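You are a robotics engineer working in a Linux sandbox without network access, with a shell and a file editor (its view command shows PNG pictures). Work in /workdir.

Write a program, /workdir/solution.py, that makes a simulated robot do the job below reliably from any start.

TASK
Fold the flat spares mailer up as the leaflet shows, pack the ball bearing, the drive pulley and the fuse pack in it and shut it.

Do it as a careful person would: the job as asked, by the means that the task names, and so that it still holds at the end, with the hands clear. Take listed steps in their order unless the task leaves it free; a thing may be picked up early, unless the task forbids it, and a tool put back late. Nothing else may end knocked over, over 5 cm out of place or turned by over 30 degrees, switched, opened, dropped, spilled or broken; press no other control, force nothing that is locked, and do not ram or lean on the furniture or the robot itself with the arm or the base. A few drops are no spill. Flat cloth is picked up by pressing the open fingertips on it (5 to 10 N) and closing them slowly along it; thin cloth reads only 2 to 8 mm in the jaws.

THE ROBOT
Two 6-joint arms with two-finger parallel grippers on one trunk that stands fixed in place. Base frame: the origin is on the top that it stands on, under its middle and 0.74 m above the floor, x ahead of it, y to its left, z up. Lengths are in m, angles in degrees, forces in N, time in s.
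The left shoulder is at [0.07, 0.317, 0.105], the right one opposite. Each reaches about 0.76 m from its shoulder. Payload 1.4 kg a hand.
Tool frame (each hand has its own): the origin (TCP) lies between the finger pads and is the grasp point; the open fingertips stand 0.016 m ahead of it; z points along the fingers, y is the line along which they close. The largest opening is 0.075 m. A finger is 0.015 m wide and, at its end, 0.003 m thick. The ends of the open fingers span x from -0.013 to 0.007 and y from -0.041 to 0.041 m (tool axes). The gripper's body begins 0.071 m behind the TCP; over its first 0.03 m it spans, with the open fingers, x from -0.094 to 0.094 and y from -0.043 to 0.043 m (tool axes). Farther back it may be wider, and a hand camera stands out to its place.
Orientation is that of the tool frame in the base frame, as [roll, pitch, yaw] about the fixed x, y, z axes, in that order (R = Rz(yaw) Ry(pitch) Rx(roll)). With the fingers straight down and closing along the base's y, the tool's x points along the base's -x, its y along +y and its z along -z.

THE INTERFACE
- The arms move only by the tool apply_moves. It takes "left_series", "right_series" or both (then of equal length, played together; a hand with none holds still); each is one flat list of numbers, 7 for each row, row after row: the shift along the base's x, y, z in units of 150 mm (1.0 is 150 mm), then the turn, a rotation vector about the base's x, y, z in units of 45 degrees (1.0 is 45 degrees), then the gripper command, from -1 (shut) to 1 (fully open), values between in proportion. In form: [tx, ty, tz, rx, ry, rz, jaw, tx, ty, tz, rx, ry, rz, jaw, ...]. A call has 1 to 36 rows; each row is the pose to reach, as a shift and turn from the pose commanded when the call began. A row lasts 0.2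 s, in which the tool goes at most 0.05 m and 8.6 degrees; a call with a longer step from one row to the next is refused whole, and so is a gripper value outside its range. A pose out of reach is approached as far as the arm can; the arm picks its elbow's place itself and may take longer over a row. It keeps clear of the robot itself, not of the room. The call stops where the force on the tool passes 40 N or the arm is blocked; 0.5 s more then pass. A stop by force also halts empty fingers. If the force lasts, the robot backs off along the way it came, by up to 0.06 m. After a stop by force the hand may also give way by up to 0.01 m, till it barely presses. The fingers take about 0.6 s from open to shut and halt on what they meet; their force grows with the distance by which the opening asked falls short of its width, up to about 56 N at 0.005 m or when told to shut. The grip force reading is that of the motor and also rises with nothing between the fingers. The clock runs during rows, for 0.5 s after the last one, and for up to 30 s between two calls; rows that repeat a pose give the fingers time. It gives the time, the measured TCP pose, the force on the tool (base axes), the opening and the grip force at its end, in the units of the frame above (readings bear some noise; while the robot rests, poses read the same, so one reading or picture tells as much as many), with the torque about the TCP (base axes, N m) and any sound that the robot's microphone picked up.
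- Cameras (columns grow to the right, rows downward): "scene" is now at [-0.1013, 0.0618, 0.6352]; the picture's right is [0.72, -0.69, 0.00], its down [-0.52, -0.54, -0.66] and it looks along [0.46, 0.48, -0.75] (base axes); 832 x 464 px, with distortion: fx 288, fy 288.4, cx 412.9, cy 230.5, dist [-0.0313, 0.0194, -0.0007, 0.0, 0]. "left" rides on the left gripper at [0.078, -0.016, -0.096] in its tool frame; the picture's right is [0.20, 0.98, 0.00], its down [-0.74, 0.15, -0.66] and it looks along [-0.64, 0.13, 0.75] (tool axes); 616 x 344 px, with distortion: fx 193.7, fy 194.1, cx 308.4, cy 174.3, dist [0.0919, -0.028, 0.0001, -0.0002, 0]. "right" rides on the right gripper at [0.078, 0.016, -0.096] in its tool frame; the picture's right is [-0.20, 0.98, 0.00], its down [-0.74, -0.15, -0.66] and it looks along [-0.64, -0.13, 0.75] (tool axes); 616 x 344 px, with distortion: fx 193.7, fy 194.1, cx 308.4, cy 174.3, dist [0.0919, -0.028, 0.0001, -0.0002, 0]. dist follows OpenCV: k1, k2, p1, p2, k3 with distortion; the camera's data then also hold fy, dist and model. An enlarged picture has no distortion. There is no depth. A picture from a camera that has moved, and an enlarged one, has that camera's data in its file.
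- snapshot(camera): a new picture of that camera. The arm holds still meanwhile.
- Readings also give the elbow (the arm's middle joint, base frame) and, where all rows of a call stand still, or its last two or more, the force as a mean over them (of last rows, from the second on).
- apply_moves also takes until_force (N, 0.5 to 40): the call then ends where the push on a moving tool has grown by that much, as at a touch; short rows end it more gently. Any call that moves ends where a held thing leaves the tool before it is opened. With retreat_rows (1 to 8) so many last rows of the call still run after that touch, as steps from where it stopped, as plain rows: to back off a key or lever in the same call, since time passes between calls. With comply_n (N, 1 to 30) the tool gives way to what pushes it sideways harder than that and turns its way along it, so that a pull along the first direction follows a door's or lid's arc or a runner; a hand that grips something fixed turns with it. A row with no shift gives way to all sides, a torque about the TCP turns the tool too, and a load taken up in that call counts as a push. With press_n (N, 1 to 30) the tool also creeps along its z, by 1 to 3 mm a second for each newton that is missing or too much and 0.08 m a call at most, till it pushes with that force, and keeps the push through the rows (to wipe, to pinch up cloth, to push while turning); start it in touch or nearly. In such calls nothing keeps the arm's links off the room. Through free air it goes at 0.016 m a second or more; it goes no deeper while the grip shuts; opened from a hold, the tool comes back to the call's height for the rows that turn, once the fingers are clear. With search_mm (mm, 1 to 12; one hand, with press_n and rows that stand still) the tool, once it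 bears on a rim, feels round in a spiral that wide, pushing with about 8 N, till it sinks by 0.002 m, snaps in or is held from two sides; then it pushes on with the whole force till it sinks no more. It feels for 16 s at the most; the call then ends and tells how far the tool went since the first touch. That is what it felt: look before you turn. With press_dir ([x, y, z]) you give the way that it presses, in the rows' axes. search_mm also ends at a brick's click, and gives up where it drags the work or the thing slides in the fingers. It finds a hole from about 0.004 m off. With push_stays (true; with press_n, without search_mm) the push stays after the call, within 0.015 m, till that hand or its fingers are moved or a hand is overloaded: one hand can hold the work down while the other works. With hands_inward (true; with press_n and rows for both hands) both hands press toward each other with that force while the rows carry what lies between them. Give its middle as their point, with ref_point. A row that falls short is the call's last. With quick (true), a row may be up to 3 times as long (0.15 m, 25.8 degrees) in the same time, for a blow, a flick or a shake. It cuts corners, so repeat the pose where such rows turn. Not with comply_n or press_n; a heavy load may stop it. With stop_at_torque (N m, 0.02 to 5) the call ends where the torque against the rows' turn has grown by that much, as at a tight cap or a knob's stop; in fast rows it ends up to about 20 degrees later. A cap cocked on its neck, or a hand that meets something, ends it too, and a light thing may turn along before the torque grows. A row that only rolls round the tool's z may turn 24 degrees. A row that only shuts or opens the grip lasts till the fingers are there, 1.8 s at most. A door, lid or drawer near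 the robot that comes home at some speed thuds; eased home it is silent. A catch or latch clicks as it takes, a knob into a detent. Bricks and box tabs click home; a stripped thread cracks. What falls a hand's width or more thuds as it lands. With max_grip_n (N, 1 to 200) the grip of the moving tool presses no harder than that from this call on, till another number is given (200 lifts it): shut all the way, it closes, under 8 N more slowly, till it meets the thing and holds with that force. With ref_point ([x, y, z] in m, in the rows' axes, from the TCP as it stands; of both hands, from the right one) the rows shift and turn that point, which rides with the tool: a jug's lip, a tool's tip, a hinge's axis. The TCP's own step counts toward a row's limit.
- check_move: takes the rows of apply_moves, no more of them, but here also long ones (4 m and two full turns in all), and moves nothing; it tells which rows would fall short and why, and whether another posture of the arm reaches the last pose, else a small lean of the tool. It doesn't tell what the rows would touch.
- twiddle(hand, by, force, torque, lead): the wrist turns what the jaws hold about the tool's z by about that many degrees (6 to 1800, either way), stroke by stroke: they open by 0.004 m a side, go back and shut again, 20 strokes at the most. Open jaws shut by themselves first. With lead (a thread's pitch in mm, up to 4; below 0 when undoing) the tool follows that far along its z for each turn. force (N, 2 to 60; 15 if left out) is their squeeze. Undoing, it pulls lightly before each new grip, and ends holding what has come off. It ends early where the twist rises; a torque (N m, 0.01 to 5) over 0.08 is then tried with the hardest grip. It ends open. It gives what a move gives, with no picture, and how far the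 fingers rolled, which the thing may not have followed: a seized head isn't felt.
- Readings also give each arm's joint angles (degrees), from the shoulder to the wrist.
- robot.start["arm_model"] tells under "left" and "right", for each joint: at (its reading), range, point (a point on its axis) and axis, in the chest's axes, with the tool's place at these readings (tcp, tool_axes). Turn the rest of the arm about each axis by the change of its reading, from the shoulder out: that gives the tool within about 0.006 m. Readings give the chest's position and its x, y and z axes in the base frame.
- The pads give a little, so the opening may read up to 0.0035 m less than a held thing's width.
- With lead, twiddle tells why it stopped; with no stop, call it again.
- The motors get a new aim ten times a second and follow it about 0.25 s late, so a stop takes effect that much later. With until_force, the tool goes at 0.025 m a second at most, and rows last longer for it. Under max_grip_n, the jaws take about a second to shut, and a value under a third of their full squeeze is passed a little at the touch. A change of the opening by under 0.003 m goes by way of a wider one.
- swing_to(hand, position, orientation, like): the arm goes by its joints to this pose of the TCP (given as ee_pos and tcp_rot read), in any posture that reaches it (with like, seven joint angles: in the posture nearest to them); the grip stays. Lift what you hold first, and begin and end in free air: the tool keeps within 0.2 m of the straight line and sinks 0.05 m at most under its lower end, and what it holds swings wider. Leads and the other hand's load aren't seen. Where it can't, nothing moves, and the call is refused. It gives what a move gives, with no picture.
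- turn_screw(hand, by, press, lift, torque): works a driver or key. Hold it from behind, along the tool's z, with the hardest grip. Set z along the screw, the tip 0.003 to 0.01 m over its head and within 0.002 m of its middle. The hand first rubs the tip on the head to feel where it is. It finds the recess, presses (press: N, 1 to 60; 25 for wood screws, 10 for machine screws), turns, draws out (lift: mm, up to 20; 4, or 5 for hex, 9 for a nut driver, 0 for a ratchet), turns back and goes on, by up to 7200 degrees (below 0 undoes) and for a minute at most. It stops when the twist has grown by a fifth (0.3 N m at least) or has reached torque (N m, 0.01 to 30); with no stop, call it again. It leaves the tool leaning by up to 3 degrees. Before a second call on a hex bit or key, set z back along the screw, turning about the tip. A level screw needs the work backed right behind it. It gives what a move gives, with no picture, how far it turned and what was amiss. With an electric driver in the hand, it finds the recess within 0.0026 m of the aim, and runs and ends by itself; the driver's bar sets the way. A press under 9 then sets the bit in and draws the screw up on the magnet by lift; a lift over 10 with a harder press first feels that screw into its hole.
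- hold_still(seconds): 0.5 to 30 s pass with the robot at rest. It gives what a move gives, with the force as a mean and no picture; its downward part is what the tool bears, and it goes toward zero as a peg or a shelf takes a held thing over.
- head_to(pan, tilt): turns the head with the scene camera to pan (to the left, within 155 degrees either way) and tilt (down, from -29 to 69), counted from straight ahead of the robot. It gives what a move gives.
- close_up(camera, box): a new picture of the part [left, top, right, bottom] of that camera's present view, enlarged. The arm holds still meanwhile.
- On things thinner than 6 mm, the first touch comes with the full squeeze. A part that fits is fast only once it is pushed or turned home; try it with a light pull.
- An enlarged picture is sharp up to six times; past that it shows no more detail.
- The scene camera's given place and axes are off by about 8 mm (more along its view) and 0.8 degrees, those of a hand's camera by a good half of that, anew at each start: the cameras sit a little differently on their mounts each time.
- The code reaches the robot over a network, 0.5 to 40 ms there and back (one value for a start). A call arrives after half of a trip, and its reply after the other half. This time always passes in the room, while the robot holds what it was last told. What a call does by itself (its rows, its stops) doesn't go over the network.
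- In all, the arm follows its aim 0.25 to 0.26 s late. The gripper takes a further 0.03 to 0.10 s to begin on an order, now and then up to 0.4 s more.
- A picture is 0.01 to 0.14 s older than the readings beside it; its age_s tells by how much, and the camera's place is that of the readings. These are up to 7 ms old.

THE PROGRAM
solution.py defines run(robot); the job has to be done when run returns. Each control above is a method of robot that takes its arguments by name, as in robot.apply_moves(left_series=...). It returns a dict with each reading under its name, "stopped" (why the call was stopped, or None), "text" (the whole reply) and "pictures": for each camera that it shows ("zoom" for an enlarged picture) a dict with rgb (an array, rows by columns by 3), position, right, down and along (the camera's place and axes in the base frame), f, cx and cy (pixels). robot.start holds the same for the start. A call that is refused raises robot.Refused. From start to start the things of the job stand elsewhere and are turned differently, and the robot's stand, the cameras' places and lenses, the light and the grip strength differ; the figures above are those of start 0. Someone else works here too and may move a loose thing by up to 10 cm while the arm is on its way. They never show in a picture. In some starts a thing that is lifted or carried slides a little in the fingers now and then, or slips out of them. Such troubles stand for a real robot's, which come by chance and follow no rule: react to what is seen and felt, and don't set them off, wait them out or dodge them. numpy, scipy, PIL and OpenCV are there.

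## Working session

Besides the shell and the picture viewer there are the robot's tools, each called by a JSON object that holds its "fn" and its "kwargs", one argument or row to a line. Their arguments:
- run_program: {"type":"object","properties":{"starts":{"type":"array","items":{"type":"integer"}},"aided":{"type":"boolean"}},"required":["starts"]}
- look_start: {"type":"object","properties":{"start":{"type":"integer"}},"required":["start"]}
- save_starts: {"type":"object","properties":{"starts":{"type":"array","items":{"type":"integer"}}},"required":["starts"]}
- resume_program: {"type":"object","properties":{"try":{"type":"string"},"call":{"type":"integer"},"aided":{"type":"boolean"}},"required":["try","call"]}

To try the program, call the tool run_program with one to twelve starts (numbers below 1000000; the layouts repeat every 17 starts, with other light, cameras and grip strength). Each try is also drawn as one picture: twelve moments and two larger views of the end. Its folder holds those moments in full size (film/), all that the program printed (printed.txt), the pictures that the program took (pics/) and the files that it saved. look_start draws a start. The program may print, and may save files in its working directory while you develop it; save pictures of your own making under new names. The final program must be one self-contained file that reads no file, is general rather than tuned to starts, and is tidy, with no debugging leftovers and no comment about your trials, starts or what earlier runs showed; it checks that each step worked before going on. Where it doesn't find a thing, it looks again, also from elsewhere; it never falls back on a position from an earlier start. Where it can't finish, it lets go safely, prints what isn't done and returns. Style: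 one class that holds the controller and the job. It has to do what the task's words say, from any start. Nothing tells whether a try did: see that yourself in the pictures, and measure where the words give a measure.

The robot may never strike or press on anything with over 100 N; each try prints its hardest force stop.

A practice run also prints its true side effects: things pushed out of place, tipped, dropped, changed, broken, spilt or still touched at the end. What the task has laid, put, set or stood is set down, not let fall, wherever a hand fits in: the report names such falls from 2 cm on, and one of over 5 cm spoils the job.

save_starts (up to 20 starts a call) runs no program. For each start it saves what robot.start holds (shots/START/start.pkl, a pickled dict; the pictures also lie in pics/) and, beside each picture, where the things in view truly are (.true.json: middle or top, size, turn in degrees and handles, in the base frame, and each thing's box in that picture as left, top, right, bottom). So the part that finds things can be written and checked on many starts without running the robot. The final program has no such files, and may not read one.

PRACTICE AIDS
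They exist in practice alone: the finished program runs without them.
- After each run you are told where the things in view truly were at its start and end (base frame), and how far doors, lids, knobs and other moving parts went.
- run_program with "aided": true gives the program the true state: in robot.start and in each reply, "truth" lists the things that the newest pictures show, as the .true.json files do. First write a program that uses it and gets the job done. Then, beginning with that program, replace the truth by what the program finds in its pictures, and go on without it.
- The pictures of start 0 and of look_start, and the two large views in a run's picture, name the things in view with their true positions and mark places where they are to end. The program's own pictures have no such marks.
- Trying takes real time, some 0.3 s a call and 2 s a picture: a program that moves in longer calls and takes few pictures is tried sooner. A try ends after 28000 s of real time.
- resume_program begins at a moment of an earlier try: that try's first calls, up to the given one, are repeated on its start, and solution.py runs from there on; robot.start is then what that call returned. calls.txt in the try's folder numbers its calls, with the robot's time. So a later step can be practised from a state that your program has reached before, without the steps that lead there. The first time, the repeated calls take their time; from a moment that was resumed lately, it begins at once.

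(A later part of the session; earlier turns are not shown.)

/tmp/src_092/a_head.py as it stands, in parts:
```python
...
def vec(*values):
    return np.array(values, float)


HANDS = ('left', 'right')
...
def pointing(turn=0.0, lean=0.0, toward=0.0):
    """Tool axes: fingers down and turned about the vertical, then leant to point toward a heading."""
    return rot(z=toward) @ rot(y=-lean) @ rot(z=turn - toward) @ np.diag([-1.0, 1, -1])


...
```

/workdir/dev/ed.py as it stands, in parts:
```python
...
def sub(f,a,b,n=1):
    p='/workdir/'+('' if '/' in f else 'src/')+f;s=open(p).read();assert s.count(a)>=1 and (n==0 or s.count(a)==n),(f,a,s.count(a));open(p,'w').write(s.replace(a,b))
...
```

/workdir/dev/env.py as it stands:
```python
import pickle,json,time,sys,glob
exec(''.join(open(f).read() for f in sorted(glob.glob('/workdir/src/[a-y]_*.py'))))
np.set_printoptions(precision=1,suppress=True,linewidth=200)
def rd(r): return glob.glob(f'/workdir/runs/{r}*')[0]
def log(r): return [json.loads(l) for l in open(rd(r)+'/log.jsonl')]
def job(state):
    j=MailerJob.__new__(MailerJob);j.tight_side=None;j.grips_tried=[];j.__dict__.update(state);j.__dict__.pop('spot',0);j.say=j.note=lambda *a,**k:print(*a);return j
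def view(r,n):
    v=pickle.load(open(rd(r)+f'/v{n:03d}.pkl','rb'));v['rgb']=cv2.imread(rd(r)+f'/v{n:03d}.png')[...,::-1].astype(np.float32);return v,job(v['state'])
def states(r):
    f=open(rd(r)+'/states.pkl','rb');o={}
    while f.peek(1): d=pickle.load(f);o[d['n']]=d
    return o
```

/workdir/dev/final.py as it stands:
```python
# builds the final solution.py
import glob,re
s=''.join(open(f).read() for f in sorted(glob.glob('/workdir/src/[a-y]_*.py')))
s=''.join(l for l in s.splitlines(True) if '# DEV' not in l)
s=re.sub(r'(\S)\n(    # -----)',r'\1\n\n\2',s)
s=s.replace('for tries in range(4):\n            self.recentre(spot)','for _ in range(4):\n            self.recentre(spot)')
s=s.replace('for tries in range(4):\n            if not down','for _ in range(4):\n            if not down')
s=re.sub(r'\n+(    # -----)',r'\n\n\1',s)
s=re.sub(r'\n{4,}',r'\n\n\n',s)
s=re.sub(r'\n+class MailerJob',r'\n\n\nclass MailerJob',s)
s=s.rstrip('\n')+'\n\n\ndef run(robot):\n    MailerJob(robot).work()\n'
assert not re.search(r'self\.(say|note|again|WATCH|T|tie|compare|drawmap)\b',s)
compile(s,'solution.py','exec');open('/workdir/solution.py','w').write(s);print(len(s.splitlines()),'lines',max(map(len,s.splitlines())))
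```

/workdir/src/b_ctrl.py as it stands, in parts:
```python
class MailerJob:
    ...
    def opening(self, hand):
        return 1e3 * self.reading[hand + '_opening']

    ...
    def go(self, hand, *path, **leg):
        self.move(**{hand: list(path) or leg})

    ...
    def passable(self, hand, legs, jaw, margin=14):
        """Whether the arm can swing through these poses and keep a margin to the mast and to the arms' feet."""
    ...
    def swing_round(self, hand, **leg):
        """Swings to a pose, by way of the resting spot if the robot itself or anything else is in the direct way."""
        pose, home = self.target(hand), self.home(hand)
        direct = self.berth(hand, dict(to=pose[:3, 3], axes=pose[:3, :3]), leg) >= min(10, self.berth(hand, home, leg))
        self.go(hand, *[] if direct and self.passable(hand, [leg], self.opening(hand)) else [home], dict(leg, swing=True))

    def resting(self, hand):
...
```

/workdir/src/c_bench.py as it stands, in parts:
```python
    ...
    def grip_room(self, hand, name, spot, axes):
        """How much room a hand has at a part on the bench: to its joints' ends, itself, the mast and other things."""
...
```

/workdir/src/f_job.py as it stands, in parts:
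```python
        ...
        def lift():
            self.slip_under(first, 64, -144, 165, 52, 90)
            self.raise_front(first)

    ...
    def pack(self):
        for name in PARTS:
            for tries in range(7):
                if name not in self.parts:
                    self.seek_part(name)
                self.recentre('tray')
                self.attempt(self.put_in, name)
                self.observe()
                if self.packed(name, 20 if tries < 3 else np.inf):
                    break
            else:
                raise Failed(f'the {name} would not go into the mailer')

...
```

{"fn": "resume_program", "kwargs": {
  "try": "094_start1015",
  "call": 49,
  "aided": true
}}

```text
start 1015: the program ran to its end; ended at 181 s after 315 calls; force stops 0; side effects: none; picture: runs/098_start1015/film.png
truly, at the start (base frame, m): flat spares mailer middle [0.16, 0.082, 0.002], turned -65.0 degrees; ball bearing middle [0.043, -0.106, 0.009], turned -71.0 degrees; flat spares mailer inside top [0.162, 0.083, 0.003], turned -65.0 degrees; drive pulley middle [0.002, 0.481, 0.009], turned -38.0 degrees; fuse pack middle [0.145, -0.188, 0.009], turned -38.0 degrees; flat spares mailer lid flap middle [0.399, 0.196, 0.002], turned to 0.0 degrees (shut 90.0, open 0.0); leaflet middle [0.454, -0.246, 0.133], turned -88.0 degrees; flat spares mailer left lid wing middle [0.281, 0.256, 0.002], turned to 0.0 degrees (shut 90.0, open 0.0); flat spares mailer lid middle [0.324, 0.16, 0.002], turned to -0.0 degrees (shut 90.0, open 0.0); flat spares mailer left back ear middle [0.194, 0.226, 0.002], turned to 0.0 degrees (shut 90.0, open 0.0); flat spares mailer right lid wing middle [0.371, 0.066, 0.002], turned to 0.0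 degrees (shut 90.0, open 0.0); flat spares mailer back wall middle [0.244, 0.122, 0.002], turned to -0.0 degrees (shut 90.0, open 0.0); parts carton middle [0.487, 0.53, 0.032], turned -90.0 degrees; parts bin middle [0.475, 0.53, 0.038], turned -92.0 degrees; flat spares mailer right side middle [0.21, -0.022, 0.002], turned to 0.0 degrees (shut 90.0, open 0.0); flat spares mailer right back ear middle [0.293, 0.018, 0.002], turned to 0.0 degrees (shut 90.0, open 0.0)
truly, at the end (base frame, m): flat spares mailer middle [0.16, 0.082, 0.002], turned -65.0 degrees; ball bearing middle [0.02, -0.173, 0.009], turned -58.0 degrees; flat spares mailer inside top [0.162, 0.083, 0.003], turned -65.0 degrees; drive pulley middle [-0.009, 0.53, 0.009], turned -42.0 degrees; fuse pack middle [0.148, -0.147, 0.009], turned -7.0 degrees; flat spares mailer left lid wing middle [0.281, 0.256, 0.002], turned to 0.0 degrees (shut 90.0, open 0.0); flat spares mailer left back ear middle [0.194, 0.226, 0.002], turned to 0.0 degrees (shut 90.0, open 0.0); flat spares mailer lid middle [0.324, 0.16, 0.002], turned to -0.0 degrees (shut 90.0, open 0.0); leaflet middle [0.454, -0.246, 0.133], turned -88.0 degrees; flat spares mailer back wall middle [0.244, 0.122, 0.002], turned to -0.0 degrees (shut 90.0, open 0.0); flat spares mailer left side middle [0.11, 0.187, 0.002], turned to 0.0 degrees (shut 90.0, open 0.0); flat spares mailer lid flap middle [0.399, 0.196, 0.002], turned to 0.0 degrees (shut 90.0, open 0.0); flat spares mailer right lid wing middle [0.371, 0.066, 0.002], turned to 0.0 degrees (shut 90.0, open 0.0); flat spares mailer left front ear middle [0.025, 0.146, 0.002], turned to -0.0 degrees (shut 90.0, open 0.0); flat spares mailer right front ear middle [0.124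, -0.063, 0.002], turned to -0.0 degrees (shut 90.0, open 0.0); flat spares mailer right side middle [0.21, -0.022, 0.002], turned to 0.0 degrees (shut 90.0, open 0.0)
truly, parts that move: flat spares mailer lid flap turns from 90 (shut) to 0 (open) degrees: 0 at the start, 0 to 0 on the way, 0 at the end; flat spares mailer left lid wing turns from 90 (shut) to 0 (open) degrees: 0 at the start, 0 to 0 on the way, 0 at the end; flat spares mailer lid turns from 90 (shut) to 0 (open) degrees: -0 at the start, -0 to -0 on the way, -0 at the end; flat spares mailer left back ear turns from 90 (shut) to 0 (open) degrees: 0 at the start, 0 to 0 on the way, 0 at the end; flat spares mailer right lid wing turns from 90 (shut) to 0 (open) degrees: 0 at the start, 0 to 0 on the way, 0 at the end; flat spares mailer back wall turns from 90 (shut) to 0 (open) degrees: -0 at the start, -0 to -0 on the way, -0 at the end; flat spares mailer right side turns from 90 (shut) to 0 (open) degrees: 0 at the start, 0 to 0 on the way, 0 at the end; flat spares mailer right back ear turns from 90 (shut) to 0 (open) degrees: 0 at the start, 0 to 0 on the way, 0 at the end
[69] pick ball bearing [8.9 -179.1 -141.9] 8.7 right 160 0 61 | 160,82,2,-65,0
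ball bearing [   8.9 -179.1 -141.9] [0.02, -0.173, 0.009] ['right', 160, 0, 61]
[198] pick ball bearing [8.9 -179. -127.5] 8.7 right 160 0 61 | 160,82,2,-65,0
 -> [   8.9 -179.  -127.5] [0.02, -0.173, 0.009] 0 5.372241945000001 ['right', 160, 0, 61]
[202] pick drive pulley [-2.6 475.2 127.2] -1.0 left 120 0 58 | 160,82,2,-65,0
drive pulley [ -2.6 475.2 127.2] [0.002, 0.481, 0.009] ['left', 120, 0, 58]
[206] nudge drive pulley 76.8 78.7 left 105.0 180 0 39 | 160,82,2,-65,0
[215] from [0.1 476.2 -5.4] [9.1 442.7 7.] | 160,82,2,-65,0
[216] nudged [-7.8 498. 5.8] [0.1, 5.2, -0.4] | 160,82,2,-65,0
[227] pick drive pulley [-13.4 524.1 7.5] 6.2 left 160 0 64.2 | 160,82,2,-65,0
 -> [-13.4 524.1   7.5] [-0.009, 0.53, 0.009] 0 5.337942137999999 ['left', 160, 0, np.float32(64.2)]
[267] pick fuse pack [134.6 -196.1 141.5] -inf left 141.5 0 75.0 | 160,82,2,-65,0
fuse pack [ 134.6 -196.1  141.5] [0.145, -0.188, 0.009] None
[297] nudge fuse pack 23.9 30.9 right 75.0 20 0 -39 | 160,82,2,-65,0
[306] from [136.4 -193.5 141.1] [124.5 -238.1 7.] | 160,82,2,-65,0
[307] nudged [141.3 -181.5 7.9] [2.3, 4.8, 0.7] | 160,82,2,-65,0
[315] pick fuse pack [138.2 -155.1 -7.3] 25.7 right -7.3 0 75.0 | 160,82,2,-65,0
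 -> [ 138.2 -155.1   -7.3] [0.148, -0.147, 0.009] 0 4.247333501 ['right', np.float64(-7.341218976244398), 0, 75.0]
[315] end t= 180.7 | 160,82,2,-65,0
```

```bash
cd /workdir && grep -h "pick fuse" runs/08[79]_start{12,29,46,63}/say.txt 2>/dev/null | cut -c1-100; python3 - <<'E'
exec(open('/workdir/dev/env.py').read())
S=states('098');j=job(S[267])
spot=j.parts['fuse pack']
for h in HANDS:
  for t in spot[2]+vec(0,180):
    print(h,round(t),[round(float(j.grip_room(h,'fuse pack',spot,pointing(t,l,t)))) for l in (0,12,24,36)])
print(j.errors)
E
cp /tmp/src_092/b_ctrl.py /tmp/b_old.py; grep -n "def passable" -A12 /tmp/b_old.py
```

```text
[503] pick fuse pack [140.8 -198. 141.] 18.4 right 321.0 0 75.0 | 216,30,2,-81,0
[549] pick fuse pack [134.3 -191. 140.7] 8.7 right 320.7 0 54 | 216,30,2,-81,0
[549] pick fuse pack [145.2 -194. -38.] 24.1 right -38.0 0 75.0 | 216,34,2,-82,0
[490] pick fuse pack [140.3 -190. -37.2] 24.6 right -37.2 0 75.0 | 217,34,2,-82,0
[537] pick fuse pack [130.5 -183.3 142.8] 8.7 right 322.8 0 54 | 217,34,2,-82,0
left 142 [-46, -111, -134, -159]
left 322 [-80, -59, 18, 18]
right 142 [16, 18, 12, -13]
right 322 [17, 22, 8, -27]
{'left': array([0., 0., 0., 0., 0., 0., 0., 0., 0., 0., 0., 0., 0., 0., 0., 0., 0., 0.]), 'right': array([0., 0., 0., 0., 0., 0., 0., 0., 0., 0., 0., 0., 0., 0., 0., 0., 0., 0.])}
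161:    def passable(self, hand, legs, jaw, margin=14):
162-        """Whether the arm can swing through these poses and keep a margin to the mast and to its own foot."""
163-        for body in (MAST[0], ARM_BASE[hand]):
164-            stops = [self.command[hand]]
165-            stops += [self.solve(hand, leg['to'] + margin * unit((body - leg['to']) * (1, 1, 0)), leg['axes'])
166-                      for leg in legs]
167-            rows = [(q, jaw) for a, b in zip(stops, stops[1:]) for q in np.linspace(a, b, 36 // len(legs))[1:]]
168-            if 'would meet' in self.call('check_move', **{hand + '_series': self.series(hand, rows)})['text']:
169-                return False
170-        return True
171-
172-    def berth(self, hand, start, end):
173-        """How far from what stands on the bench the hand keeps on its swing between two poses."""
```

```bash
cd /workdir && python3 - <<'E'
exec(open('/workdir/dev/ed.py').read())
sub('b_ctrl.py','''        self.go(hand, *[] if direct and self.passable(hand, [leg], self.opening(hand)) else [home], dict(leg, swing=True))
''','''        detour = [] if direct and self.passable(hand, [leg], self.opening(hand)) else [*self.lift(hand, 80), home]
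        self.go(hand, *detour, dict(leg, swing=True))
''')
sub('f_job.py','for tries in range(7):','for tries in range(9):')
E
python3 dev/final.py && python3 dev/lint.py; wc -l solution.py; awk 'length>122' solution.py | wc -l; cp solution.py /tmp/solution_099.py
```

```text
1882 lines 127
1882 solution.py
8
```

{"fn": "run_program", "kwargs": {
  "starts": [1013,1015,1050,1051,1052,1053,1054,1055,1056,1057,1058,1059]
}}

```text
start 1013: the program ran to its end; ended at 1189 s after 554 calls; force stops 0; side effects: none; picture: runs/099_start1013/film.png
truly, at the start (base frame, m): flat spares mailer middle [0.318, 0.157, 0.002], turned 172.0 degrees; ball bearing middle [0.511, 0.312, 0.009], turned -86.0 degrees; flat spares mailer inside top [0.317, 0.155, 0.003], turned 172.0 degrees; drive pulley middle [0.076, -0.081, 0.009], turned -47.0 degrees; fuse pack middle [0.422, 0.434, 0.009], turned -170.0 degrees; flat spares mailer inner wall middle [0.339, 0.303, 0.002], turned to 0.0 degrees (shut 90.0, open 0.0); flat spares mailer wall top middle [0.335, 0.277, 0.002], turned to -0.0 degrees (shut 90.0, open 0.0); flat spares mailer left front ear middle [0.446, 0.234, 0.002], turned to -0.0 degrees (shut 90.0, open 0.0); flat spares mailer front wall middle [0.331, 0.249, 0.002], turned to -0.0 degrees (shut 90.0, open 0.0); flat spares mailer left side middle [0.432, 0.14, 0.002], turned to 0.0 degrees (shut 90.0, open 0.0); flat spares mailer right front ear middle [0.217, 0.268, 0.002], turned to -0.0 degrees (shut 90.0, open 0.0); flat spares mailer lid flap middle [0.279, -0.105, 0.002], turned to 0.0 degrees (shut 90.0, open 0.0); flat spares mailer right side middle [0.203, 0.174, 0.002], turned to 0.0 degrees (shut 90.0, open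 0.0); flat spares mailer left back ear middle [0.418, 0.049, 0.002], turned to 0.0 degrees (shut 90.0, open 0.0); flat spares mailer back wall middle [0.304, 0.065, 0.002], turned to -0.0 degrees (shut 90.0, open 0.0); flat spares mailer left lid wing middle [0.395, -0.04, 0.002], turned to 0.0 degrees (shut 90.0, open 0.0)
truly, at the end (base frame, m): flat spares mailer middle [0.29, 0.011, 0.002], turned -93.0 degrees; ball bearing middle [0.276, 0.054, 0.012], turned 35.0 degrees; flat spares mailer inside top [0.292, 0.011, 0.003], turned -93.0 degrees; drive pulley middle [0.27, -0.025, 0.012], turned 30.0 degrees; fuse pack middle [0.322, 0.011, 0.012], turned 87.0 degrees; flat spares mailer left side middle [0.295, 0.103, 0.026], turned to 89.7 degrees (shut 90.0, open 0.0); flat spares mailer left lid wing middle [0.299, 0.098, 0.029], turned to 89.0 degrees (shut 90.0, open 0.0); flat spares mailer right side middle [0.286, -0.08, 0.026], turned to 89.7 degrees (shut 90.0, open 0.0); flat spares mailer right lid wing middle [0.291, -0.076, 0.029], turned to 89.7 degrees (shut 90.0, open 0.0); flat spares mailer left back ear middle [0.359, 0.073, 0.026], turned to 89.4 degrees (shut 90.0, open 0.0); flat spares mailer right front ear middle [0.221, -0.048, 0.026], turned to 89.6 degrees (shut 90.0, open 0.0); flat spares mailer right back ear middle [0.353, -0.056, 0.026], turned to 89.4 degrees (shut 90.0, open 0.0); flat spares mailer wall top middle [0.224, 0.015, 0.05], turned to 90.2 degrees (shut 90.0, open 0.0); flat spares mailer lid middle [0.297, 0.011, 0.047], turned to 94.8 degrees (shut 90.0, open 0.0); flat spares mailer inner wall middle [0.228, 0.014, 0.026], turned to 88.9 degrees (shut 90.0, open 0.0); flat spares mailer lid flap middle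 [0.233, 0.014, 0.025], turned to 84.9 degrees (shut 90.0, open 0.0)
truly, parts that move: flat spares mailer inner wall turns from 90 (shut) to 0 (open) degrees: 0 at the start, 0 to 138.7 on the way, 88.9 at the end; flat spares mailer wall top turns from 90 (shut) to 0 (open) degrees: -0 at the start, -0.1 to 92.3 on the way, 90.2 at the end; flat spares mailer left front ear turns from 90 (shut) to 0 (open) degrees: -0 at the start, -28.3 to 157.8 on the way, 89.6 at the end; flat spares mailer front wall turns from 90 (shut) to 0 (open) degrees: -0 at the start, -0 to 90.7 on the way, 89.4 at the end; flat spares mailer left side turns from 90 (shut) to 0 (open) degrees: 0 at the start, 0 to 146.8 on the way, 89.7 at the end; flat spares mailer right front ear turns from 90 (shut) to 0 (open) degrees: -0 at the start, -70.4 to 157 on the way, 89.6 at the end; flat spares mailer lid flap turns from 90 (shut) to 0 (open) degrees: 0 at the start, -2.4 to 126.1 on the way, 84.9 at the end; flat spares mailer right side turns from 90 (shut) to 0 (open) degrees: 0 at the start, 0 to 158.3 on the way, 89.7 at the end
A step was cut short: a hand fell short of its path
A step was cut short: a hand fell short of its path
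The mailer is folded, packed and shut.

start 1015: the program ran to its end; ended at 1310 s after 587 calls; force stops 0; side effects: none; picture: runs/099_start1015/film.png
truly, at the start (base frame, m): flat spares mailer middle [0.16, 0.082, 0.002], turned -65.0 degrees; ball bearing middle [0.043, -0.106, 0.009], turned -71.0 degrees; flat spares mailer inside top [0.162, 0.083, 0.003], turned -65.0 degrees; drive pulley middle [0.002, 0.481, 0.009], turned -38.0 degrees; fuse pack middle [0.145, -0.188, 0.009], turned -38.0 degrees; flat spares mailer lid flap middle [0.399, 0.196, 0.002], turned to 0.0 degrees (shut 90.0, open 0.0); leaflet middle [0.454, -0.246, 0.133], turned -88.0 degrees; flat spares mailer left lid wing middle [0.281, 0.256, 0.002], turned to 0.0 degrees (shut 90.0, open 0.0); flat spares mailer lid middle [0.324, 0.16, 0.002], turned to -0.0 degrees (shut 90.0, open 0.0); flat spares mailer left back ear middle [0.194, 0.226, 0.002], turned to 0.0 degrees (shut 90.0, open 0.0); flat spares mailer right lid wing middle [0.371, 0.066, 0.002], turned to 0.0 degrees (shut 90.0, open 0.0); flat spares mailer back wall middle [0.244, 0.122, 0.002], turned to -0.0 degrees (shut 90.0, open 0.0); parts carton middle [0.487, 0.53, 0.032], turned -90.0 degrees; parts bin middle [0.475, 0.53, 0.038], turned -92.0 degrees; flat spares mailer right side middle [0.21, -0.022, 0.002], turned to 0.0 degrees (shut 90.0, open 0.0); flat spares mailer right back ear middle [0.293, 0.018, 0.002], turned to 0.0 degrees (shut 90.0, open 0.0)
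truly, at the end (base frame, m): flat spares mailer middle [0.219, 0.032, 0.002], turned -82.0 degrees; ball bearing middle [0.198, 0.074, 0.012], turned -66.0 degrees; flat spares mailer inside top [0.22, 0.033, 0.003], turned -82.0 degrees; drive pulley middle [0.209, -0.006, 0.012], turned -109.0 degrees; fuse pack middle [0.25, 0.038, 0.012], turned 99.0 degrees; leaflet middle [0.467, -0.241, 0.133], turned -91.0 degrees; flat spares mailer left side middle [0.205, 0.123, 0.026], turned to 89.7 degrees (shut 90.0, open 0.0); flat spares mailer left lid wing middle [0.211, 0.119, 0.029], turned to 89.1 degrees (shut 90.0, open 0.0); flat spares mailer left back ear middle [0.275, 0.106, 0.026], turned to 89.5 degrees (shut 90.0, open 0.0); flat spares mailer right side middle [0.232, -0.058, 0.026], turned to 89.7 degrees (shut 90.0, open 0.0); flat spares mailer right lid wing middle [0.236, -0.053, 0.029], turned to 89.3 degrees (shut 90.0, open 0.0); flat spares mailer back wall middle [0.288, 0.043, 0.026], turned to 87.5 degrees (shut 90.0, open 0.0); flat spares mailer lid middle [0.226, 0.033, 0.047], turned to 94.6 degrees (shut 90.0, open 0.0); flat spares mailer right back ear middle [0.293, -0.022, 0.026], turned to 89.4 degrees (shut 90.0, open 0.0); flat spares mailer wall top middle [0.153, 0.023, 0.05], turned to 90.8 degrees (shut 90.0, open 0.0); flat spares mailer lid flap middle [0.162, 0.024, 0.025], turned to 85.1 degrees (shut 90.0, open 0.0)
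truly, parts that move: flat spares mailer lid flap turns from 90 (shut) to 0 (open) degrees: 0 at the start, -2.6 to 126 on the way, 85.1 at the end; flat spares mailer left lid wing turns from 90 (shut) to 0 (open) degrees: 0 at the start, 0 to 150.5 on the way, 89.1 at the end; flat spares mailer lid turns from 90 (shut) to 0 (open) degrees: -0 at the start, -1.4 to 94.6 on the way, 94.6 at the end; flat spares mailer left back ear turns from 90 (shut) to 0 (open) degrees: 0 at the start, -56.6 to 157.4 on the way, 89.5 at the end; flat spares mailer right lid wing turns from 90 (shut) to 0 (open) degrees: 0 at the start, 0 to 150.7 on the way, 89.3 at the end; flat spares mailer back wall turns from 90 (shut) to 0 (open) degrees: -0 at the start, -0.9 to 87.5 on the way, 87.5 at the end; flat spares mailer right side turns from 90 (shut) to 0 (open) degrees: 0 at the start, 0 to 158.4 on the way, 89.7 at the end; flat spares mailer right back ear turns from 90 (shut) to 0 (open) degrees: 0 at the start, -70.6 to 156.2 on the way, 89.4 at the end
A step was cut short: a hand fell short of its path
The mailer is folded, packed and shut.

start 1050: the program ran to its end; ended at 1219 s after 552 calls; force stops 0; side effects: none; picture: runs/099_start1050/film.png
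truly, at the start (base frame, m): flat spares mailer middle [0.223, 0.242, 0.002], turned 95.0 degrees; ball bearing middle [0.364, 0.515, 0.009], turned -45.0 degrees; flat spares mailer inside top [0.221, 0.242, 0.003], turned 95.0 degrees; drive pulley middle [0.414, 0.117, 0.009], turned 46.0 degrees; fuse pack middle [0.282, 0.604, 0.009], turned -65.0 degrees; flat spares mailer inner wall middle [0.37, 0.255, 0.002], turned to -0.0 degrees (shut 90.0, open 0.0); flat spares mailer wall top middle [0.343, 0.253, 0.002], turned to -0.0 degrees (shut 90.0, open 0.0); flat spares mailer front wall middle [0.316, 0.25, 0.002], turned to -0.0 degrees (shut 90.0, open 0.0); flat spares mailer right front ear middle [0.307, 0.366, 0.002], turned to -0.0 degrees (shut 90.0, open 0.0); flat spares mailer left front ear middle [0.328, 0.135, 0.002], turned to -0.0 degrees (shut 90.0, open 0.0); flat spares mailer right side middle [0.213, 0.357, 0.002], turned to 0.0 degrees (shut 90.0, open 0.0); flat spares mailer left side middle [0.233, 0.127, 0.002], turned to 0.0 degrees (shut 90.0, open 0.0); flat spares mailer back wall middle [0.13, 0.234, 0.002], turned to -0.0 degrees (shut 90.0, open 0.0); flat spares mailer left back ear middle [0.141, 0.119, 0.002], turned to 0.0 degrees (shut 90.0, open 0.0); flat spares mailer lid middle [0.042, 0.226, 0.002], turned to -0.0 degrees (shut 90.0, open 0.0); flat spares mailer right lid wing middle [0.03, 0.33, 0.002], turned to 0.0 degrees (shut 90.0, open 0.0)
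truly, at the end (base frame, m): flat spares mailer middle [0.295, 0.017, 0.002], turned -93.0 degrees; ball bearing middle [0.279, 0.056, 0.012], turned 172.0 degrees; flat spares mailer inside top [0.296, 0.017, 0.003], turned -93.0 degrees; drive pulley middle [0.278, -0.019, 0.012], turned -37.0 degrees; fuse pack middle [0.327, 0.015, 0.012], turned 87.0 degrees; flat spares mailer left side middle [0.3, 0.109, 0.026], turned to 89.8 degrees (shut 90.0, open 0.0); flat spares mailer left lid wing middle [0.305, 0.104, 0.028], turned to 89.6 degrees (shut 90.0, open 0.0); flat spares mailer left back ear middle [0.364, 0.078, 0.026], turned to 89.4 degrees (shut 90.0, open 0.0); flat spares mailer right side middle [0.289, -0.074, 0.026], turned to 90.3 degrees (shut 90.0, open 0.0); flat spares mailer right lid wing middle [0.294, -0.07, 0.028], turned to 89.8 degrees (shut 90.0, open 0.0); flat spares mailer wall top middle [0.229, 0.021, 0.05], turned to 90.8 degrees (shut 90.0, open 0.0); flat spares mailer lid middle [0.302, 0.017, 0.047], turned to 95.1 degrees (shut 90.0, open 0.0); flat spares mailer inner wall middle [0.233, 0.021, 0.026], turned to 88.3 degrees (shut 90.0, open 0.0); flat spares mailer lid flap middle [0.237, 0.021, 0.024], turned to 84.6 degrees (shut 90.0, open 0.0); flat spares mailer front wall middle [0.225, 0.021, 0.026], turned to 89.4 degrees (shut 90.0, open 0.0); flat spares mailer right front ear middle [0.225, -0.041, 0.025], turned to 89.6 degrees (shut 90.0, open 0.0)
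truly, parts that move: flat spares mailer inner wall turns from 90 (shut) to 0 (open) degrees: -0 at the start, -0 to 138.9 on the way, 88.3 at the end; flat spares mailer wall top turns from 90 (shut) to 0 (open) degrees: -0 at the start, -0.2 to 92.8 on the way, 90.8 at the end; flat spares mailer front wall turns from 90 (shut) to 0 (open) degrees: -0 at the start, -0 to 90.7 on the way, 89.4 at the end; flat spares mailer right front ear turns from 90 (shut) to 0 (open) degrees: -0 at the start, -72.4 to 156.6 on the way, 89.6 at the end; flat spares mailer left front ear turns from 90 (shut) to 0 (open) degrees: -0 at the start, -42.4 to 157.8 on the way, 89.6 at the end; flat spares mailer right side turns from 90 (shut) to 0 (open) degrees: 0 at the start, 0 to 158.9 on the way, 90.3 at the end; flat spares mailer left side turns from 90 (shut) to 0 (open) degrees: 0 at the start, -0.1 to 150.1 on the way, 89.8 at the end; flat spares mailer back wall turns from 90 (shut) to 0 (open) degrees: -0 at the start, -0.8 to 87.6 on the way, 87.6 at the end
A step was cut short: the fuse pack has moved
The mailer is folded, packed and shut.

start 1051: the program ran to its end; ended at 1152 s after 491 calls; force stops 0; side effects: none; picture: runs/099_start1051/film.png
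truly, at the start (base frame, m): flat spares mailer middle [0.269, 0.29, 0.002], turned 70.0 degrees; ball bearing middle [0.242, 0.493, 0.009], turned 123.0 degrees; flat spares mailer inside top [0.268, 0.29, 0.003], turned 70.0 degrees; drive pulley middle [0.238, 0.101, 0.009], turned 144.0 degrees; fuse pack middle [0.149, 0.597, 0.009], turned -25.0 degrees; flat spares mailer wall top middle [0.383, 0.248, 0.002], turned to -0.0 degrees (shut 90.0, open 0.0); flat spares mailer front wall middle [0.357, 0.258, 0.002], turned to -0.0 degrees (shut 90.0, open 0.0); flat spares mailer inner wall middle [0.408, 0.239, 0.002], turned to -0.0 degrees (shut 90.0, open 0.0); flat spares mailer right front ear middle [0.398, 0.366, 0.002], turned to -0.0 degrees (shut 90.0, open 0.0); flat spares mailer right side middle [0.309, 0.398, 0.002], turned to 0.0 degrees (shut 90.0, open 0.0); flat spares mailer left front ear middle [0.319, 0.149, 0.002], turned to -0.0 degrees (shut 90.0, open 0.0); flat spares mailer left side middle [0.23, 0.181, 0.002], turned to 0.0 degrees (shut 90.0, open 0.0); flat spares mailer back wall middle [0.182, 0.322, 0.002], turned to -0.0 degrees (shut 90.0, open 0.0); flat spares mailer left back ear middle [0.143, 0.213, 0.002], turned to 0.0 degrees (shut 90.0, open 0.0); flat spares mailer lid middle [0.099, 0.352, 0.002], turned to -0.0 degrees (shut 90.0, open 0.0); flat spares mailer right lid wing middle [0.132, 0.452, 0.002], turned to 0.0 degrees (shut 90.0, open 0.0)
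truly, at the end (base frame, m): flat spares mailer middle [0.287, 0.008, 0.002], turned -89.0 degrees; ball bearing middle [0.27, 0.049, 0.012], turned 65.0 degrees; flat spares mailer inside top [0.289, 0.008, 0.003], turned -89.0 degrees; drive pulley middle [0.275, -0.03, 0.012], turned 165.0 degrees; fuse pack middle [0.318, 0.009, 0.012], turned -88.0 degrees; flat spares mailer left side middle [0.285, 0.1, 0.026], turned to 89.8 degrees (shut 90.0, open 0.0); flat spares mailer left lid wing middle [0.29, 0.095, 0.028], turned to 90.2 degrees (shut 90.0, open 0.0); flat spares mailer right side middle [0.289, -0.084, 0.026], turned to 89.8 degrees (shut 90.0, open 0.0); flat spares mailer right lid wing middle [0.294, -0.079, 0.028], turned to 90.5 degrees (shut 90.0, open 0.0); flat spares mailer left back ear middle [0.351, 0.074, 0.026], turned to 89.5 degrees (shut 90.0, open 0.0); flat spares mailer right front ear middle [0.223, -0.056, 0.026], turned to 89.6 degrees (shut 90.0, open 0.0); flat spares mailer right back ear middle [0.355, -0.055, 0.026], turned to 89.5 degrees (shut 90.0, open 0.0); flat spares mailer lid middle [0.294, 0.008, 0.046], turned to 95.3 degrees (shut 90.0, open 0.0); flat spares mailer wall top middle [0.221, 0.006, 0.05], turned to 90.3 degrees (shut 90.0, open 0.0); flat spares mailer inner wall middle [0.225, 0.006, 0.026], turned to 88.9 degrees (shut 90.0, open 0.0); flat spares mailer lid flap middle [0.229, 0.007, 0.023], turned to 84.3 degrees (shut 90.0, open 0.0)
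truly, parts that move: flat spares mailer wall top turns from 90 (shut) to 0 (open) degrees: -0 at the start, -0.2 to 92.5 on the way, 90.3 at the end; flat spares mailer front wall turns from 90 (shut) to 0 (open) degrees: -0 at the start, -0 to 90.7 on the way, 89.4 at the end; flat spares mailer inner wall turns from 90 (shut) to 0 (open) degrees: -0 at the start, -0 to 139 on the way, 88.9 at the end; flat spares mailer right front ear turns from 90 (shut) to 0 (open) degrees: -0 at the start, -30.6 to 157.2 on the way, 89.6 at the end; flat spares mailer right side turns from 90 (shut) to 0 (open) degrees: 0 at the start, 0 to 147.3 on the way, 89.8 at the end; flat spares mailer left front ear turns from 90 (shut) to 0 (open) degrees: -0 at the start, -32.9 to 157.9 on the way, 89.6 at the end; flat spares mailer left side turns from 90 (shut) to 0 (open) degrees: 0 at the start, 0 to 147.8 on the way, 89.8 at the end; flat spares mailer back wall turns from 90 (shut) to 0 (open) degrees: -0 at the start, -0.8 to 87.6 on the way, 87.6 at the end
The mailer is folded, packed and shut.

start 1052: the program ran to its end; ended at 1167 s after 499 calls; force stops 0; side effects: none; picture: runs/099_start1052/film.png
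truly, at the start (base frame, m): flat spares mailer middle [0.257, 0.215, 0.002], turned 20.0 degrees; ball bearing middle [0.406, 0.395, 0.009], turned 0.0 degrees; flat spares mailer inside top [0.256, 0.217, 0.003], turned 20.0 degrees; drive pulley middle [0.439, 0.276, 0.009], turned -13.0 degrees; fuse pack middle [0.351, 0.535, 0.009], turned -95.0 degrees; flat spares mailer right side middle [0.366, 0.254, 0.002], turned to 0.0 degrees (shut 90.0, open 0.0); flat spares mailer right back ear middle [0.334, 0.342, 0.002], turned to 0.0 degrees (shut 90.0, open 0.0); flat spares mailer right front ear middle [0.398, 0.165, 0.002], turned to -0.0 degrees (shut 90.0, open 0.0); flat spares mailer right lid wing middle [0.293, 0.424, 0.002], turned to 0.0 degrees (shut 90.0, open 0.0); flat spares mailer back wall middle [0.225, 0.303, 0.002], turned to -0.0 degrees (shut 90.0, open 0.0); flat spares mailer front wall middle [0.289, 0.127, 0.002], turned to -0.0 degrees (shut 90.0, open 0.0); flat spares mailer wall top middle [0.298, 0.102, 0.002], turned to -0.0 degrees (shut 90.0, open 0.0); flat spares mailer lid middle [0.195, 0.385, 0.002], turned to -0.0 degrees (shut 90.0, open 0.0); flat spares mailer inner wall middle [0.307, 0.076, 0.002], turned to 0.0 degrees (shut 90.0, open 0.0); flat spares mailer left side middle [0.148, 0.176, 0.002], turned to 0.0 degrees (shut 90.0, open 0.0); flat spares mailer left back ear middle [0.117, 0.263, 0.002], turned to 0.0 degrees (shut 90.0, open 0.0)
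truly, at the end (base frame, m): flat spares mailer middle [0.29, 0.022, 0.002], turned -88.0 degrees; ball bearing middle [0.271, 0.06, 0.012], turned -119.0 degrees; flat spares mailer inside top [0.292, 0.022, 0.003], turned -88.0 degrees; drive pulley middle [0.275, -0.017, 0.012], turned -112.0 degrees; fuse pack middle [0.323, 0.025, 0.012], turned 92.0 degrees; flat spares mailer left side middle [0.287, 0.114, 0.026], turned to 89.8 degrees (shut 90.0, open 0.0); flat spares mailer left lid wing middle [0.292, 0.109, 0.028], turned to 89.4 degrees (shut 90.0, open 0.0); flat spares mailer left front ear middle [0.222, 0.082, 0.026], turned to 89.6 degrees (shut 90.0, open 0.0); flat spares mailer left back ear middle [0.354, 0.089, 0.026], turned to 89.4 degrees (shut 90.0, open 0.0); flat spares mailer right side middle [0.293, -0.069, 0.026], turned to 90.5 degrees (shut 90.0, open 0.0); flat spares mailer right lid wing middle [0.298, -0.065, 0.028], turned to 90.3 degrees (shut 90.0, open 0.0); flat spares mailer right front ear middle [0.226, -0.042, 0.025], turned to 89.6 degrees (shut 90.0, open 0.0); flat spares mailer lid middle [0.297, 0.022, 0.046], turned to 95.3 degrees (shut 90.0, open 0.0); flat spares mailer wall top middle [0.224, 0.02, 0.049], turned to 91.6 degrees (shut 90.0, open 0.0); flat spares mailer inner wall middle [0.228, 0.02, 0.026], turned to 87.5 degrees (shut 90.0, open 0.0); flat spares mailer lid flap middle [0.233, 0.02, 0.024], turned to 84.4 degrees (shut 90.0, open 0.0)
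truly, parts that move: flat spares mailer right side turns from 90 (shut) to 0 (open) degrees: 0 at the start, 0 to 155.8 on the way, 90.5 at the end; flat spares mailer right back ear turns from 90 (shut) to 0 (open) degrees: 0 at the start, -61.8 to 155.1 on the way, 91.4 at the end; flat spares mailer right front ear turns from 90 (shut) to 0 (open) degrees: -0 at the start, -61.8 to 158.4 on the way, 89.6 at the end; flat spares mailer right lid wing turns from 90 (shut) to 0 (open) degrees: 0 at the start, 0 to 152.5 on the way, 90.3 at the end; flat spares mailer back wall turns from 90 (shut) to 0 (open) degrees: -0 at the start, -0.9 to 87.5 on the way, 87.5 at the end; flat spares mailer front wall turns from 90 (shut) to 0 (open) degrees: -0 at the start, -0.1 to 90.8 on the way, 89.4 at the end; flat spares mailer wall top turns from 90 (shut) to 0 (open) degrees: -0 at the start, -0.2 to 94 on the way, 91.6 at the end; flat spares mailer lid turns from 90 (shut) to 0 (open) degrees: -0 at the start, -1.4 to 95.4 on the way, 95.3 at the end
The mailer is folded, packed and shut.

start 1053: the program ran to its end; ended at 1187 s after 516 calls; force stops 0; side effects: none; picture: runs/099_start1053/film.png
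truly, at the start (base frame, m): flat spares mailer middle [0.208, 0.143, 0.002], turned 60.0 degrees; ball bearing middle [0.38, 0.452, 0.009], turned 107.0 degrees; flat spares mailer inside top [0.206, 0.144, 0.003], turned 60.0 degrees; drive pulley middle [0.392, 0.009, 0.009], turned -170.0 degrees; fuse pack middle [0.171, 0.511, 0.009], turned 73.0 degrees; flat spares mailer right front ear middle [0.348, 0.196, 0.002], turned to -0.0 degrees (shut 90.0, open 0.0); flat spares mailer right side middle [0.265, 0.243, 0.002], turned to 0.0 degrees (shut 90.0, open 0.0); flat spares mailer right back ear middle [0.185, 0.289, 0.002], turned to 0.0 degrees (shut 90.0, open 0.0); flat spares mailer front wall middle [0.289, 0.097, 0.002], turned to -0.0 degrees (shut 90.0, open 0.0); flat spares mailer wall top middle [0.313, 0.083, 0.002], turned to -0.0 degrees (shut 90.0, open 0.0); flat spares mailer inner wall middle [0.336, 0.07, 0.002], turned to -0.0 degrees (shut 90.0, open 0.0); flat spares mailer back wall middle [0.127, 0.189, 0.002], turned to -0.0 degrees (shut 90.0, open 0.0); flat spares mailer right lid wing middle [0.1, 0.326, 0.002], turned to 0.0 degrees (shut 90.0, open 0.0); flat spares mailer left front ear middle [0.233, -0.004, 0.002], turned to -0.0 degrees (shut 90.0, open 0.0); flat spares mailer left side middle [0.15, 0.043, 0.002], turned to 0.0 degrees (shut 90.0, open 0.0); flat spares mailer lid middle [0.051, 0.233, 0.002], turned to -0.0 degrees (shut 90.0, open 0.0)
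truly, at the end (base frame, m): flat spares mailer middle [0.28, 0.03, 0.002], turned -90.0 degrees; ball bearing middle [0.256, 0.071, 0.012], turned 87.0 degrees; flat spares mailer inside top [0.282, 0.03, 0.003], turned -90.0 degrees; drive pulley middle [0.262, -0.007, 0.012], turned 133.0 degrees; fuse pack middle [0.308, 0.034, 0.012], turned -89.0 degrees; flat spares mailer left side middle [0.281, 0.121, 0.026], turned to 89.8 degrees (shut 90.0, open 0.0); flat spares mailer left lid wing middle [0.286, 0.117, 0.028], turned to 88.8 degrees (shut 90.0, open 0.0); flat spares mailer left front ear middle [0.215, 0.093, 0.026], turned to 89.6 degrees (shut 90.0, open 0.0); flat spares mailer left back ear middle [0.347, 0.094, 0.026], turned to 89.4 degrees (shut 90.0, open 0.0); flat spares mailer right side middle [0.28, -0.061, 0.026], turned to 90.4 degrees (shut 90.0, open 0.0); flat spares mailer right lid wing middle [0.285, -0.057, 0.028], turned to 89.0 degrees (shut 90.0, open 0.0); flat spares mailer lid middle [0.288, 0.03, 0.046], turned to 95.3 degrees (shut 90.0, open 0.0); flat spares mailer wall top middle [0.214, 0.03, 0.05], turned to 90.1 degrees (shut 90.0, open 0.0); flat spares mailer right front ear middle [0.214, -0.032, 0.025], turned to 89.6 degrees (shut 90.0, open 0.0); flat spares mailer inner wall middle [0.218, 0.03, 0.026], turned to 89.1 degrees (shut 90.0, open 0.0); flat spares mailer lid flap middle [0.223, 0.03, 0.023], turned to 84.3 degrees (shut 90.0, open 0.0)
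truly, parts that move: flat spares mailer right front ear turns from 90 (shut) to 0 (open) degrees: -0 at the start, -69.7 to 156.2 on the way, 89.6 at the end; flat spares mailer right side turns from 90 (shut) to 0 (open) degrees: 0 at the start, 0 to 158.1 on the way, 90.4 at the end; flat spares mailer right back ear turns from 90 (shut) to 0 (open) degrees: 0 at the start, -69.7 to 157.7 on the way, 93 at the end; flat spares mailer front wall turns from 90 (shut) to 0 (open) degrees: -0 at the start, -0 to 90.7 on the way, 89.4 at the end; flat spares mailer wall top turns from 90 (shut) to 0 (open) degrees: -0 at the start, -0.3 to 92.2 on the way, 90.1 at the end; flat spares mailer inner wall turns from 90 (shut) to 0 (open) degrees: -0 at the start, -0 to 138.7 on the way, 89.1 at the end; flat spares mailer back wall turns from 90 (shut) to 0 (open) degrees: -0 at the start, -0.9 to 87.5 on the way, 87.5 at the end; flat spares mailer right lid wing turns from 90 (shut) to 0 (open) degrees: 0 at the start, 0 to 150.5 on the way, 89 at the end
A step was cut short: a hand fell short of its path
The mailer is folded, packed and shut.

start 1054: the program ran to its end; ended at 1192 s after 519 calls; force stops 0; side effects: none; picture: runs/099_start1054/film.png
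truly, at the start (base frame, m): flat spares mailer middle [0.2, 0.208, 0.002], turned 95.0 degrees; ball bearing middle [0.303, 0.433, 0.009], turned 164.0 degrees; flat spares mailer inside top [0.198, 0.208, 0.003], turned 95.0 degrees; drive pulley middle [0.269, 0.004, 0.009], turned 158.0 degrees; fuse pack middle [0.357, 0.532, 0.009], turned -174.0 degrees; leaflet middle [-0.041, 0.591, 0.133], turned 78.0 degrees; flat spares mailer right side middle [0.19, 0.323, 0.002], turned to 0.0 degrees (shut 90.0, open 0.0); flat spares mailer right back ear middle [0.098, 0.315, 0.002], turned to 0.0 degrees (shut 90.0, open 0.0); flat spares mailer right front ear middle [0.284, 0.331, 0.002], turned to -0.0 degrees (shut 90.0, open 0.0); flat spares mailer right lid wing middle [0.007, 0.297, 0.002], turned to 0.0 degrees (shut 90.0, open 0.0); flat spares mailer back wall middle [0.107, 0.2, 0.002], turned to -0.0 degrees (shut 90.0, open 0.0); flat spares mailer front wall middle [0.293, 0.216, 0.002], turned to -0.0 degrees (shut 90.0, open 0.0); flat spares mailer wall top middle [0.32, 0.218, 0.002], turned to -0.0 degrees (shut 90.0, open 0.0); flat spares mailer inner wall middle [0.347, 0.221, 0.002], turned to -0.0 degrees (shut 90.0, open 0.0); flat spares mailer lid middle [0.019, 0.192, 0.002], turned to -0.0 degrees (shut 90.0, open 0.0); flat spares mailer left front ear middle [0.304, 0.101, 0.002], turned to -0.0 degrees (shut 90.0, open 0.0)
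truly, at the end (base frame, m): flat spares mailer middle [0.289, 0.012, 0.002], turned -95.0 degrees; ball bearing middle [0.274, 0.053, 0.012], turned 138.0 degrees; flat spares mailer inside top [0.291, 0.012, 0.003], turned -95.0 degrees; drive pulley middle [0.274, -0.024, 0.012], turned -84.0 degrees; fuse pack middle [0.321, 0.009, 0.012], turned 85.0 degrees; flat spares mailer left side middle [0.297, 0.104, 0.026], turned to 89.8 degrees (shut 90.0, open 0.0); flat spares mailer left lid wing middle [0.302, 0.099, 0.028], turned to 87.8 degrees (shut 90.0, open 0.0); flat spares mailer right side middle [0.282, -0.079, 0.026], turned to 90.2 degrees (shut 90.0, open 0.0); flat spares mailer right lid wing middle [0.287, -0.075, 0.028], turned to 89.7 degrees (shut 90.0, open 0.0); flat spares mailer left back ear middle [0.36, 0.071, 0.026], turned to 89.4 degrees (shut 90.0, open 0.0); flat spares mailer right front ear middle [0.219, -0.044, 0.025], turned to 89.6 degrees (shut 90.0, open 0.0); flat spares mailer right back ear middle [0.35, -0.057, 0.025], turned to 89.4 degrees (shut 90.0, open 0.0); flat spares mailer wall top middle [0.224, 0.018, 0.049], turned to 91.4 degrees (shut 90.0, open 0.0); flat spares mailer inner wall middle [0.227, 0.018, 0.026], turned to 87.7 degrees (shut 90.0, open 0.0); flat spares mailer front wall middle [0.22, 0.018, 0.026], turned to 89.4 degrees (shut 90.0, open 0.0); flat spares mailer lid flap middle [0.232, 0.017, 0.024], turned to 84.4 degrees (shut 90.0, open 0.0)
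truly, parts that move: flat spares mailer right side turns from 90 (shut) to 0 (open) degrees: 0 at the start, 0 to 158 on the way, 90.2 at the end; flat spares mailer right back ear turns from 90 (shut) to 0 (open) degrees: 0 at the start, -69.6 to 156.1 on the way, 89.4 at the end; flat spares mailer right front ear turns from 90 (shut) to 0 (open) degrees: -0 at the start, -69.6 to 158.3 on the way, 89.6 at the end; flat spares mailer right lid wing turns from 90 (shut) to 0 (open) degrees: 0 at the start, 0 to 151.8 on the way, 89.7 at the end; flat spares mailer back wall turns from 90 (shut) to 0 (open) degrees: -0 at the start, -1 to 87.5 on the way, 87.5 at the end; flat spares mailer front wall turns from 90 (shut) to 0 (open) degrees: -0 at the start, -0 to 90.7 on the way, 89.4 at the end; flat spares mailer wall top turns from 90 (shut) to 0 (open) degrees: -0 at the start, -0.2 to 93.7 on the way, 91.4 at the end; flat spares mailer inner wall turns from 90 (shut) to 0 (open) degrees: -0 at the start, -0 to 139.2 on the way, 87.7 at the end
A step was cut short: the fingers missed the flap
The mailer is folded, packed and shut.

start 1055: the program ran to its end; ended at 1251 s after 599 calls; force stops 0; side effects: none; picture: runs/099_start1055/film.png
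truly, at the start (base frame, m): flat spares mailer middle [0.145, -0.132, 0.002], turned 98.0 degrees; ball bearing middle [0.367, 0.086, 0.009], turned -63.0 degrees; flat spares mailer inside top [0.143, -0.132, 0.003], turned 98.0 degrees; drive pulley middle [0.378, -0.23, 0.009], turned -45.0 degrees; fuse pack middle [0.344, 0.182, 0.009], turned -97.0 degrees; flat spares mailer left front ear middle [0.255, -0.233, 0.002], turned to -0.0 degrees (shut 90.0, open 0.0); flat spares mailer inner wall middle [0.291, -0.111, 0.002], turned to -0.0 degrees (shut 90.0, open 0.0); flat spares mailer wall top middle [0.264, -0.115, 0.002], turned to -0.0 degrees (shut 90.0, open 0.0); flat spares mailer front wall middle [0.237, -0.119, 0.002], turned to -0.0 degrees (shut 90.0, open 0.0); flat spares mailer left side middle [0.161, -0.246, 0.002], turned to 0.0 degrees (shut 90.0, open 0.0); flat spares mailer left back ear middle [0.069, -0.259, 0.002], turned to 0.0 degrees (shut 90.0, open 0.0); flat spares mailer right front ear middle [0.223, -0.004, 0.002], turned to -0.0 degrees (shut 90.0, open 0.0); flat spares mailer back wall middle [0.052, -0.145, 0.002], turned to -0.0 degrees (shut 90.0, open 0.0); flat spares mailer right side middle [0.129, -0.017, 0.002], turned to 0.0 degrees (shut 90.0, open 0.0); flat spares mailer left lid wing middle [-0.023, -0.261, 0.002], turned to 0.0 degrees (shut 90.0, open 0.0)
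truly, at the end (base frame, m): flat spares mailer middle [0.287, 0.012, 0.002], turned -97.0 degrees; ball bearing middle [0.276, 0.052, 0.012], turned 32.0 degrees; flat spares mailer inside top [0.289, 0.012, 0.003], turned -97.0 degrees; drive pulley middle [0.262, -0.026, 0.012], turned -172.0 degrees; fuse pack middle [0.316, 0.006, 0.012], turned -97.0 degrees; flat spares mailer left side middle [0.298, 0.103, 0.026], turned to 89.7 degrees (shut 90.0, open 0.0); flat spares mailer left lid wing middle [0.302, 0.098, 0.029], turned to 90.6 degrees (shut 90.0, open 0.0); flat spares mailer left front ear middle [0.229, 0.082, 0.026], turned to 89.6 degrees (shut 90.0, open 0.0); flat spares mailer right side middle [0.276, -0.079, 0.026], turned to 89.7 degrees (shut 90.0, open 0.0); flat spares mailer right lid wing middle [0.281, -0.075, 0.029], turned to 90.4 degrees (shut 90.0, open 0.0); flat spares mailer left back ear middle [0.36, 0.068, 0.026], turned to 89.4 degrees (shut 90.0, open 0.0); flat spares mailer right back ear middle [0.345, -0.06, 0.026], turned to 89.4 degrees (shut 90.0, open 0.0); flat spares mailer wall top middle [0.221, 0.02, 0.05], turned to 90.2 degrees (shut 90.0, open 0.0); flat spares mailer lid middle [0.294, 0.011, 0.047], turned to 94.7 degrees (shut 90.0, open 0.0); flat spares mailer right front ear middle [0.214, -0.042, 0.026], turned to 89.6 degrees (shut 90.0, open 0.0); flat spares mailer inner wall middle [0.225, 0.02, 0.026], turned to 89.0 degrees (shut 90.0, open 0.0)
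truly, parts that move: flat spares mailer left front ear turns from 90 (shut) to 0 (open) degrees: -0 at the start, -34.2 to 157.6 on the way, 89.6 at the end; flat spares mailer inner wall turns from 90 (shut) to 0 (open) degrees: -0 at the start, -0 to 136.9 on the way, 89 at the end; flat spares mailer wall top turns from 90 (shut) to 0 (open) degrees: -0 at the start, -0.2 to 92.3 on the way, 90.2 at the end; flat spares mailer front wall turns from 90 (shut) to 0 (open) degrees: -0 at the start, -0 to 90.7 on the way, 89.4 at the end; flat spares mailer left side turns from 90 (shut) to 0 (open) degrees: 0 at the start, 0 to 148.1 on the way, 89.7 at the end; flat spares mailer left back ear turns from 90 (shut) to 0 (open) degrees: 0 at the start, -34.1 to 155.9 on the way, 89.4 at the end; flat spares mailer right front ear turns from 90 (shut) to 0 (open) degrees: -0 at the start, -62.5 to 157.5 on the way, 89.6 at the end; flat spares mailer back wall turns from 90 (shut) to 0 (open) degrees: -0 at the start, -1 to 87.5 on the way, 87.5 at the end
A step was cut short: a hand fell short of its path
The mailer is folded, packed and shut.

start 1056: the program ran to its end; ended at 1205 s after 506 calls; force stops 0; side effects: none; picture: runs/099_start1056/film.png
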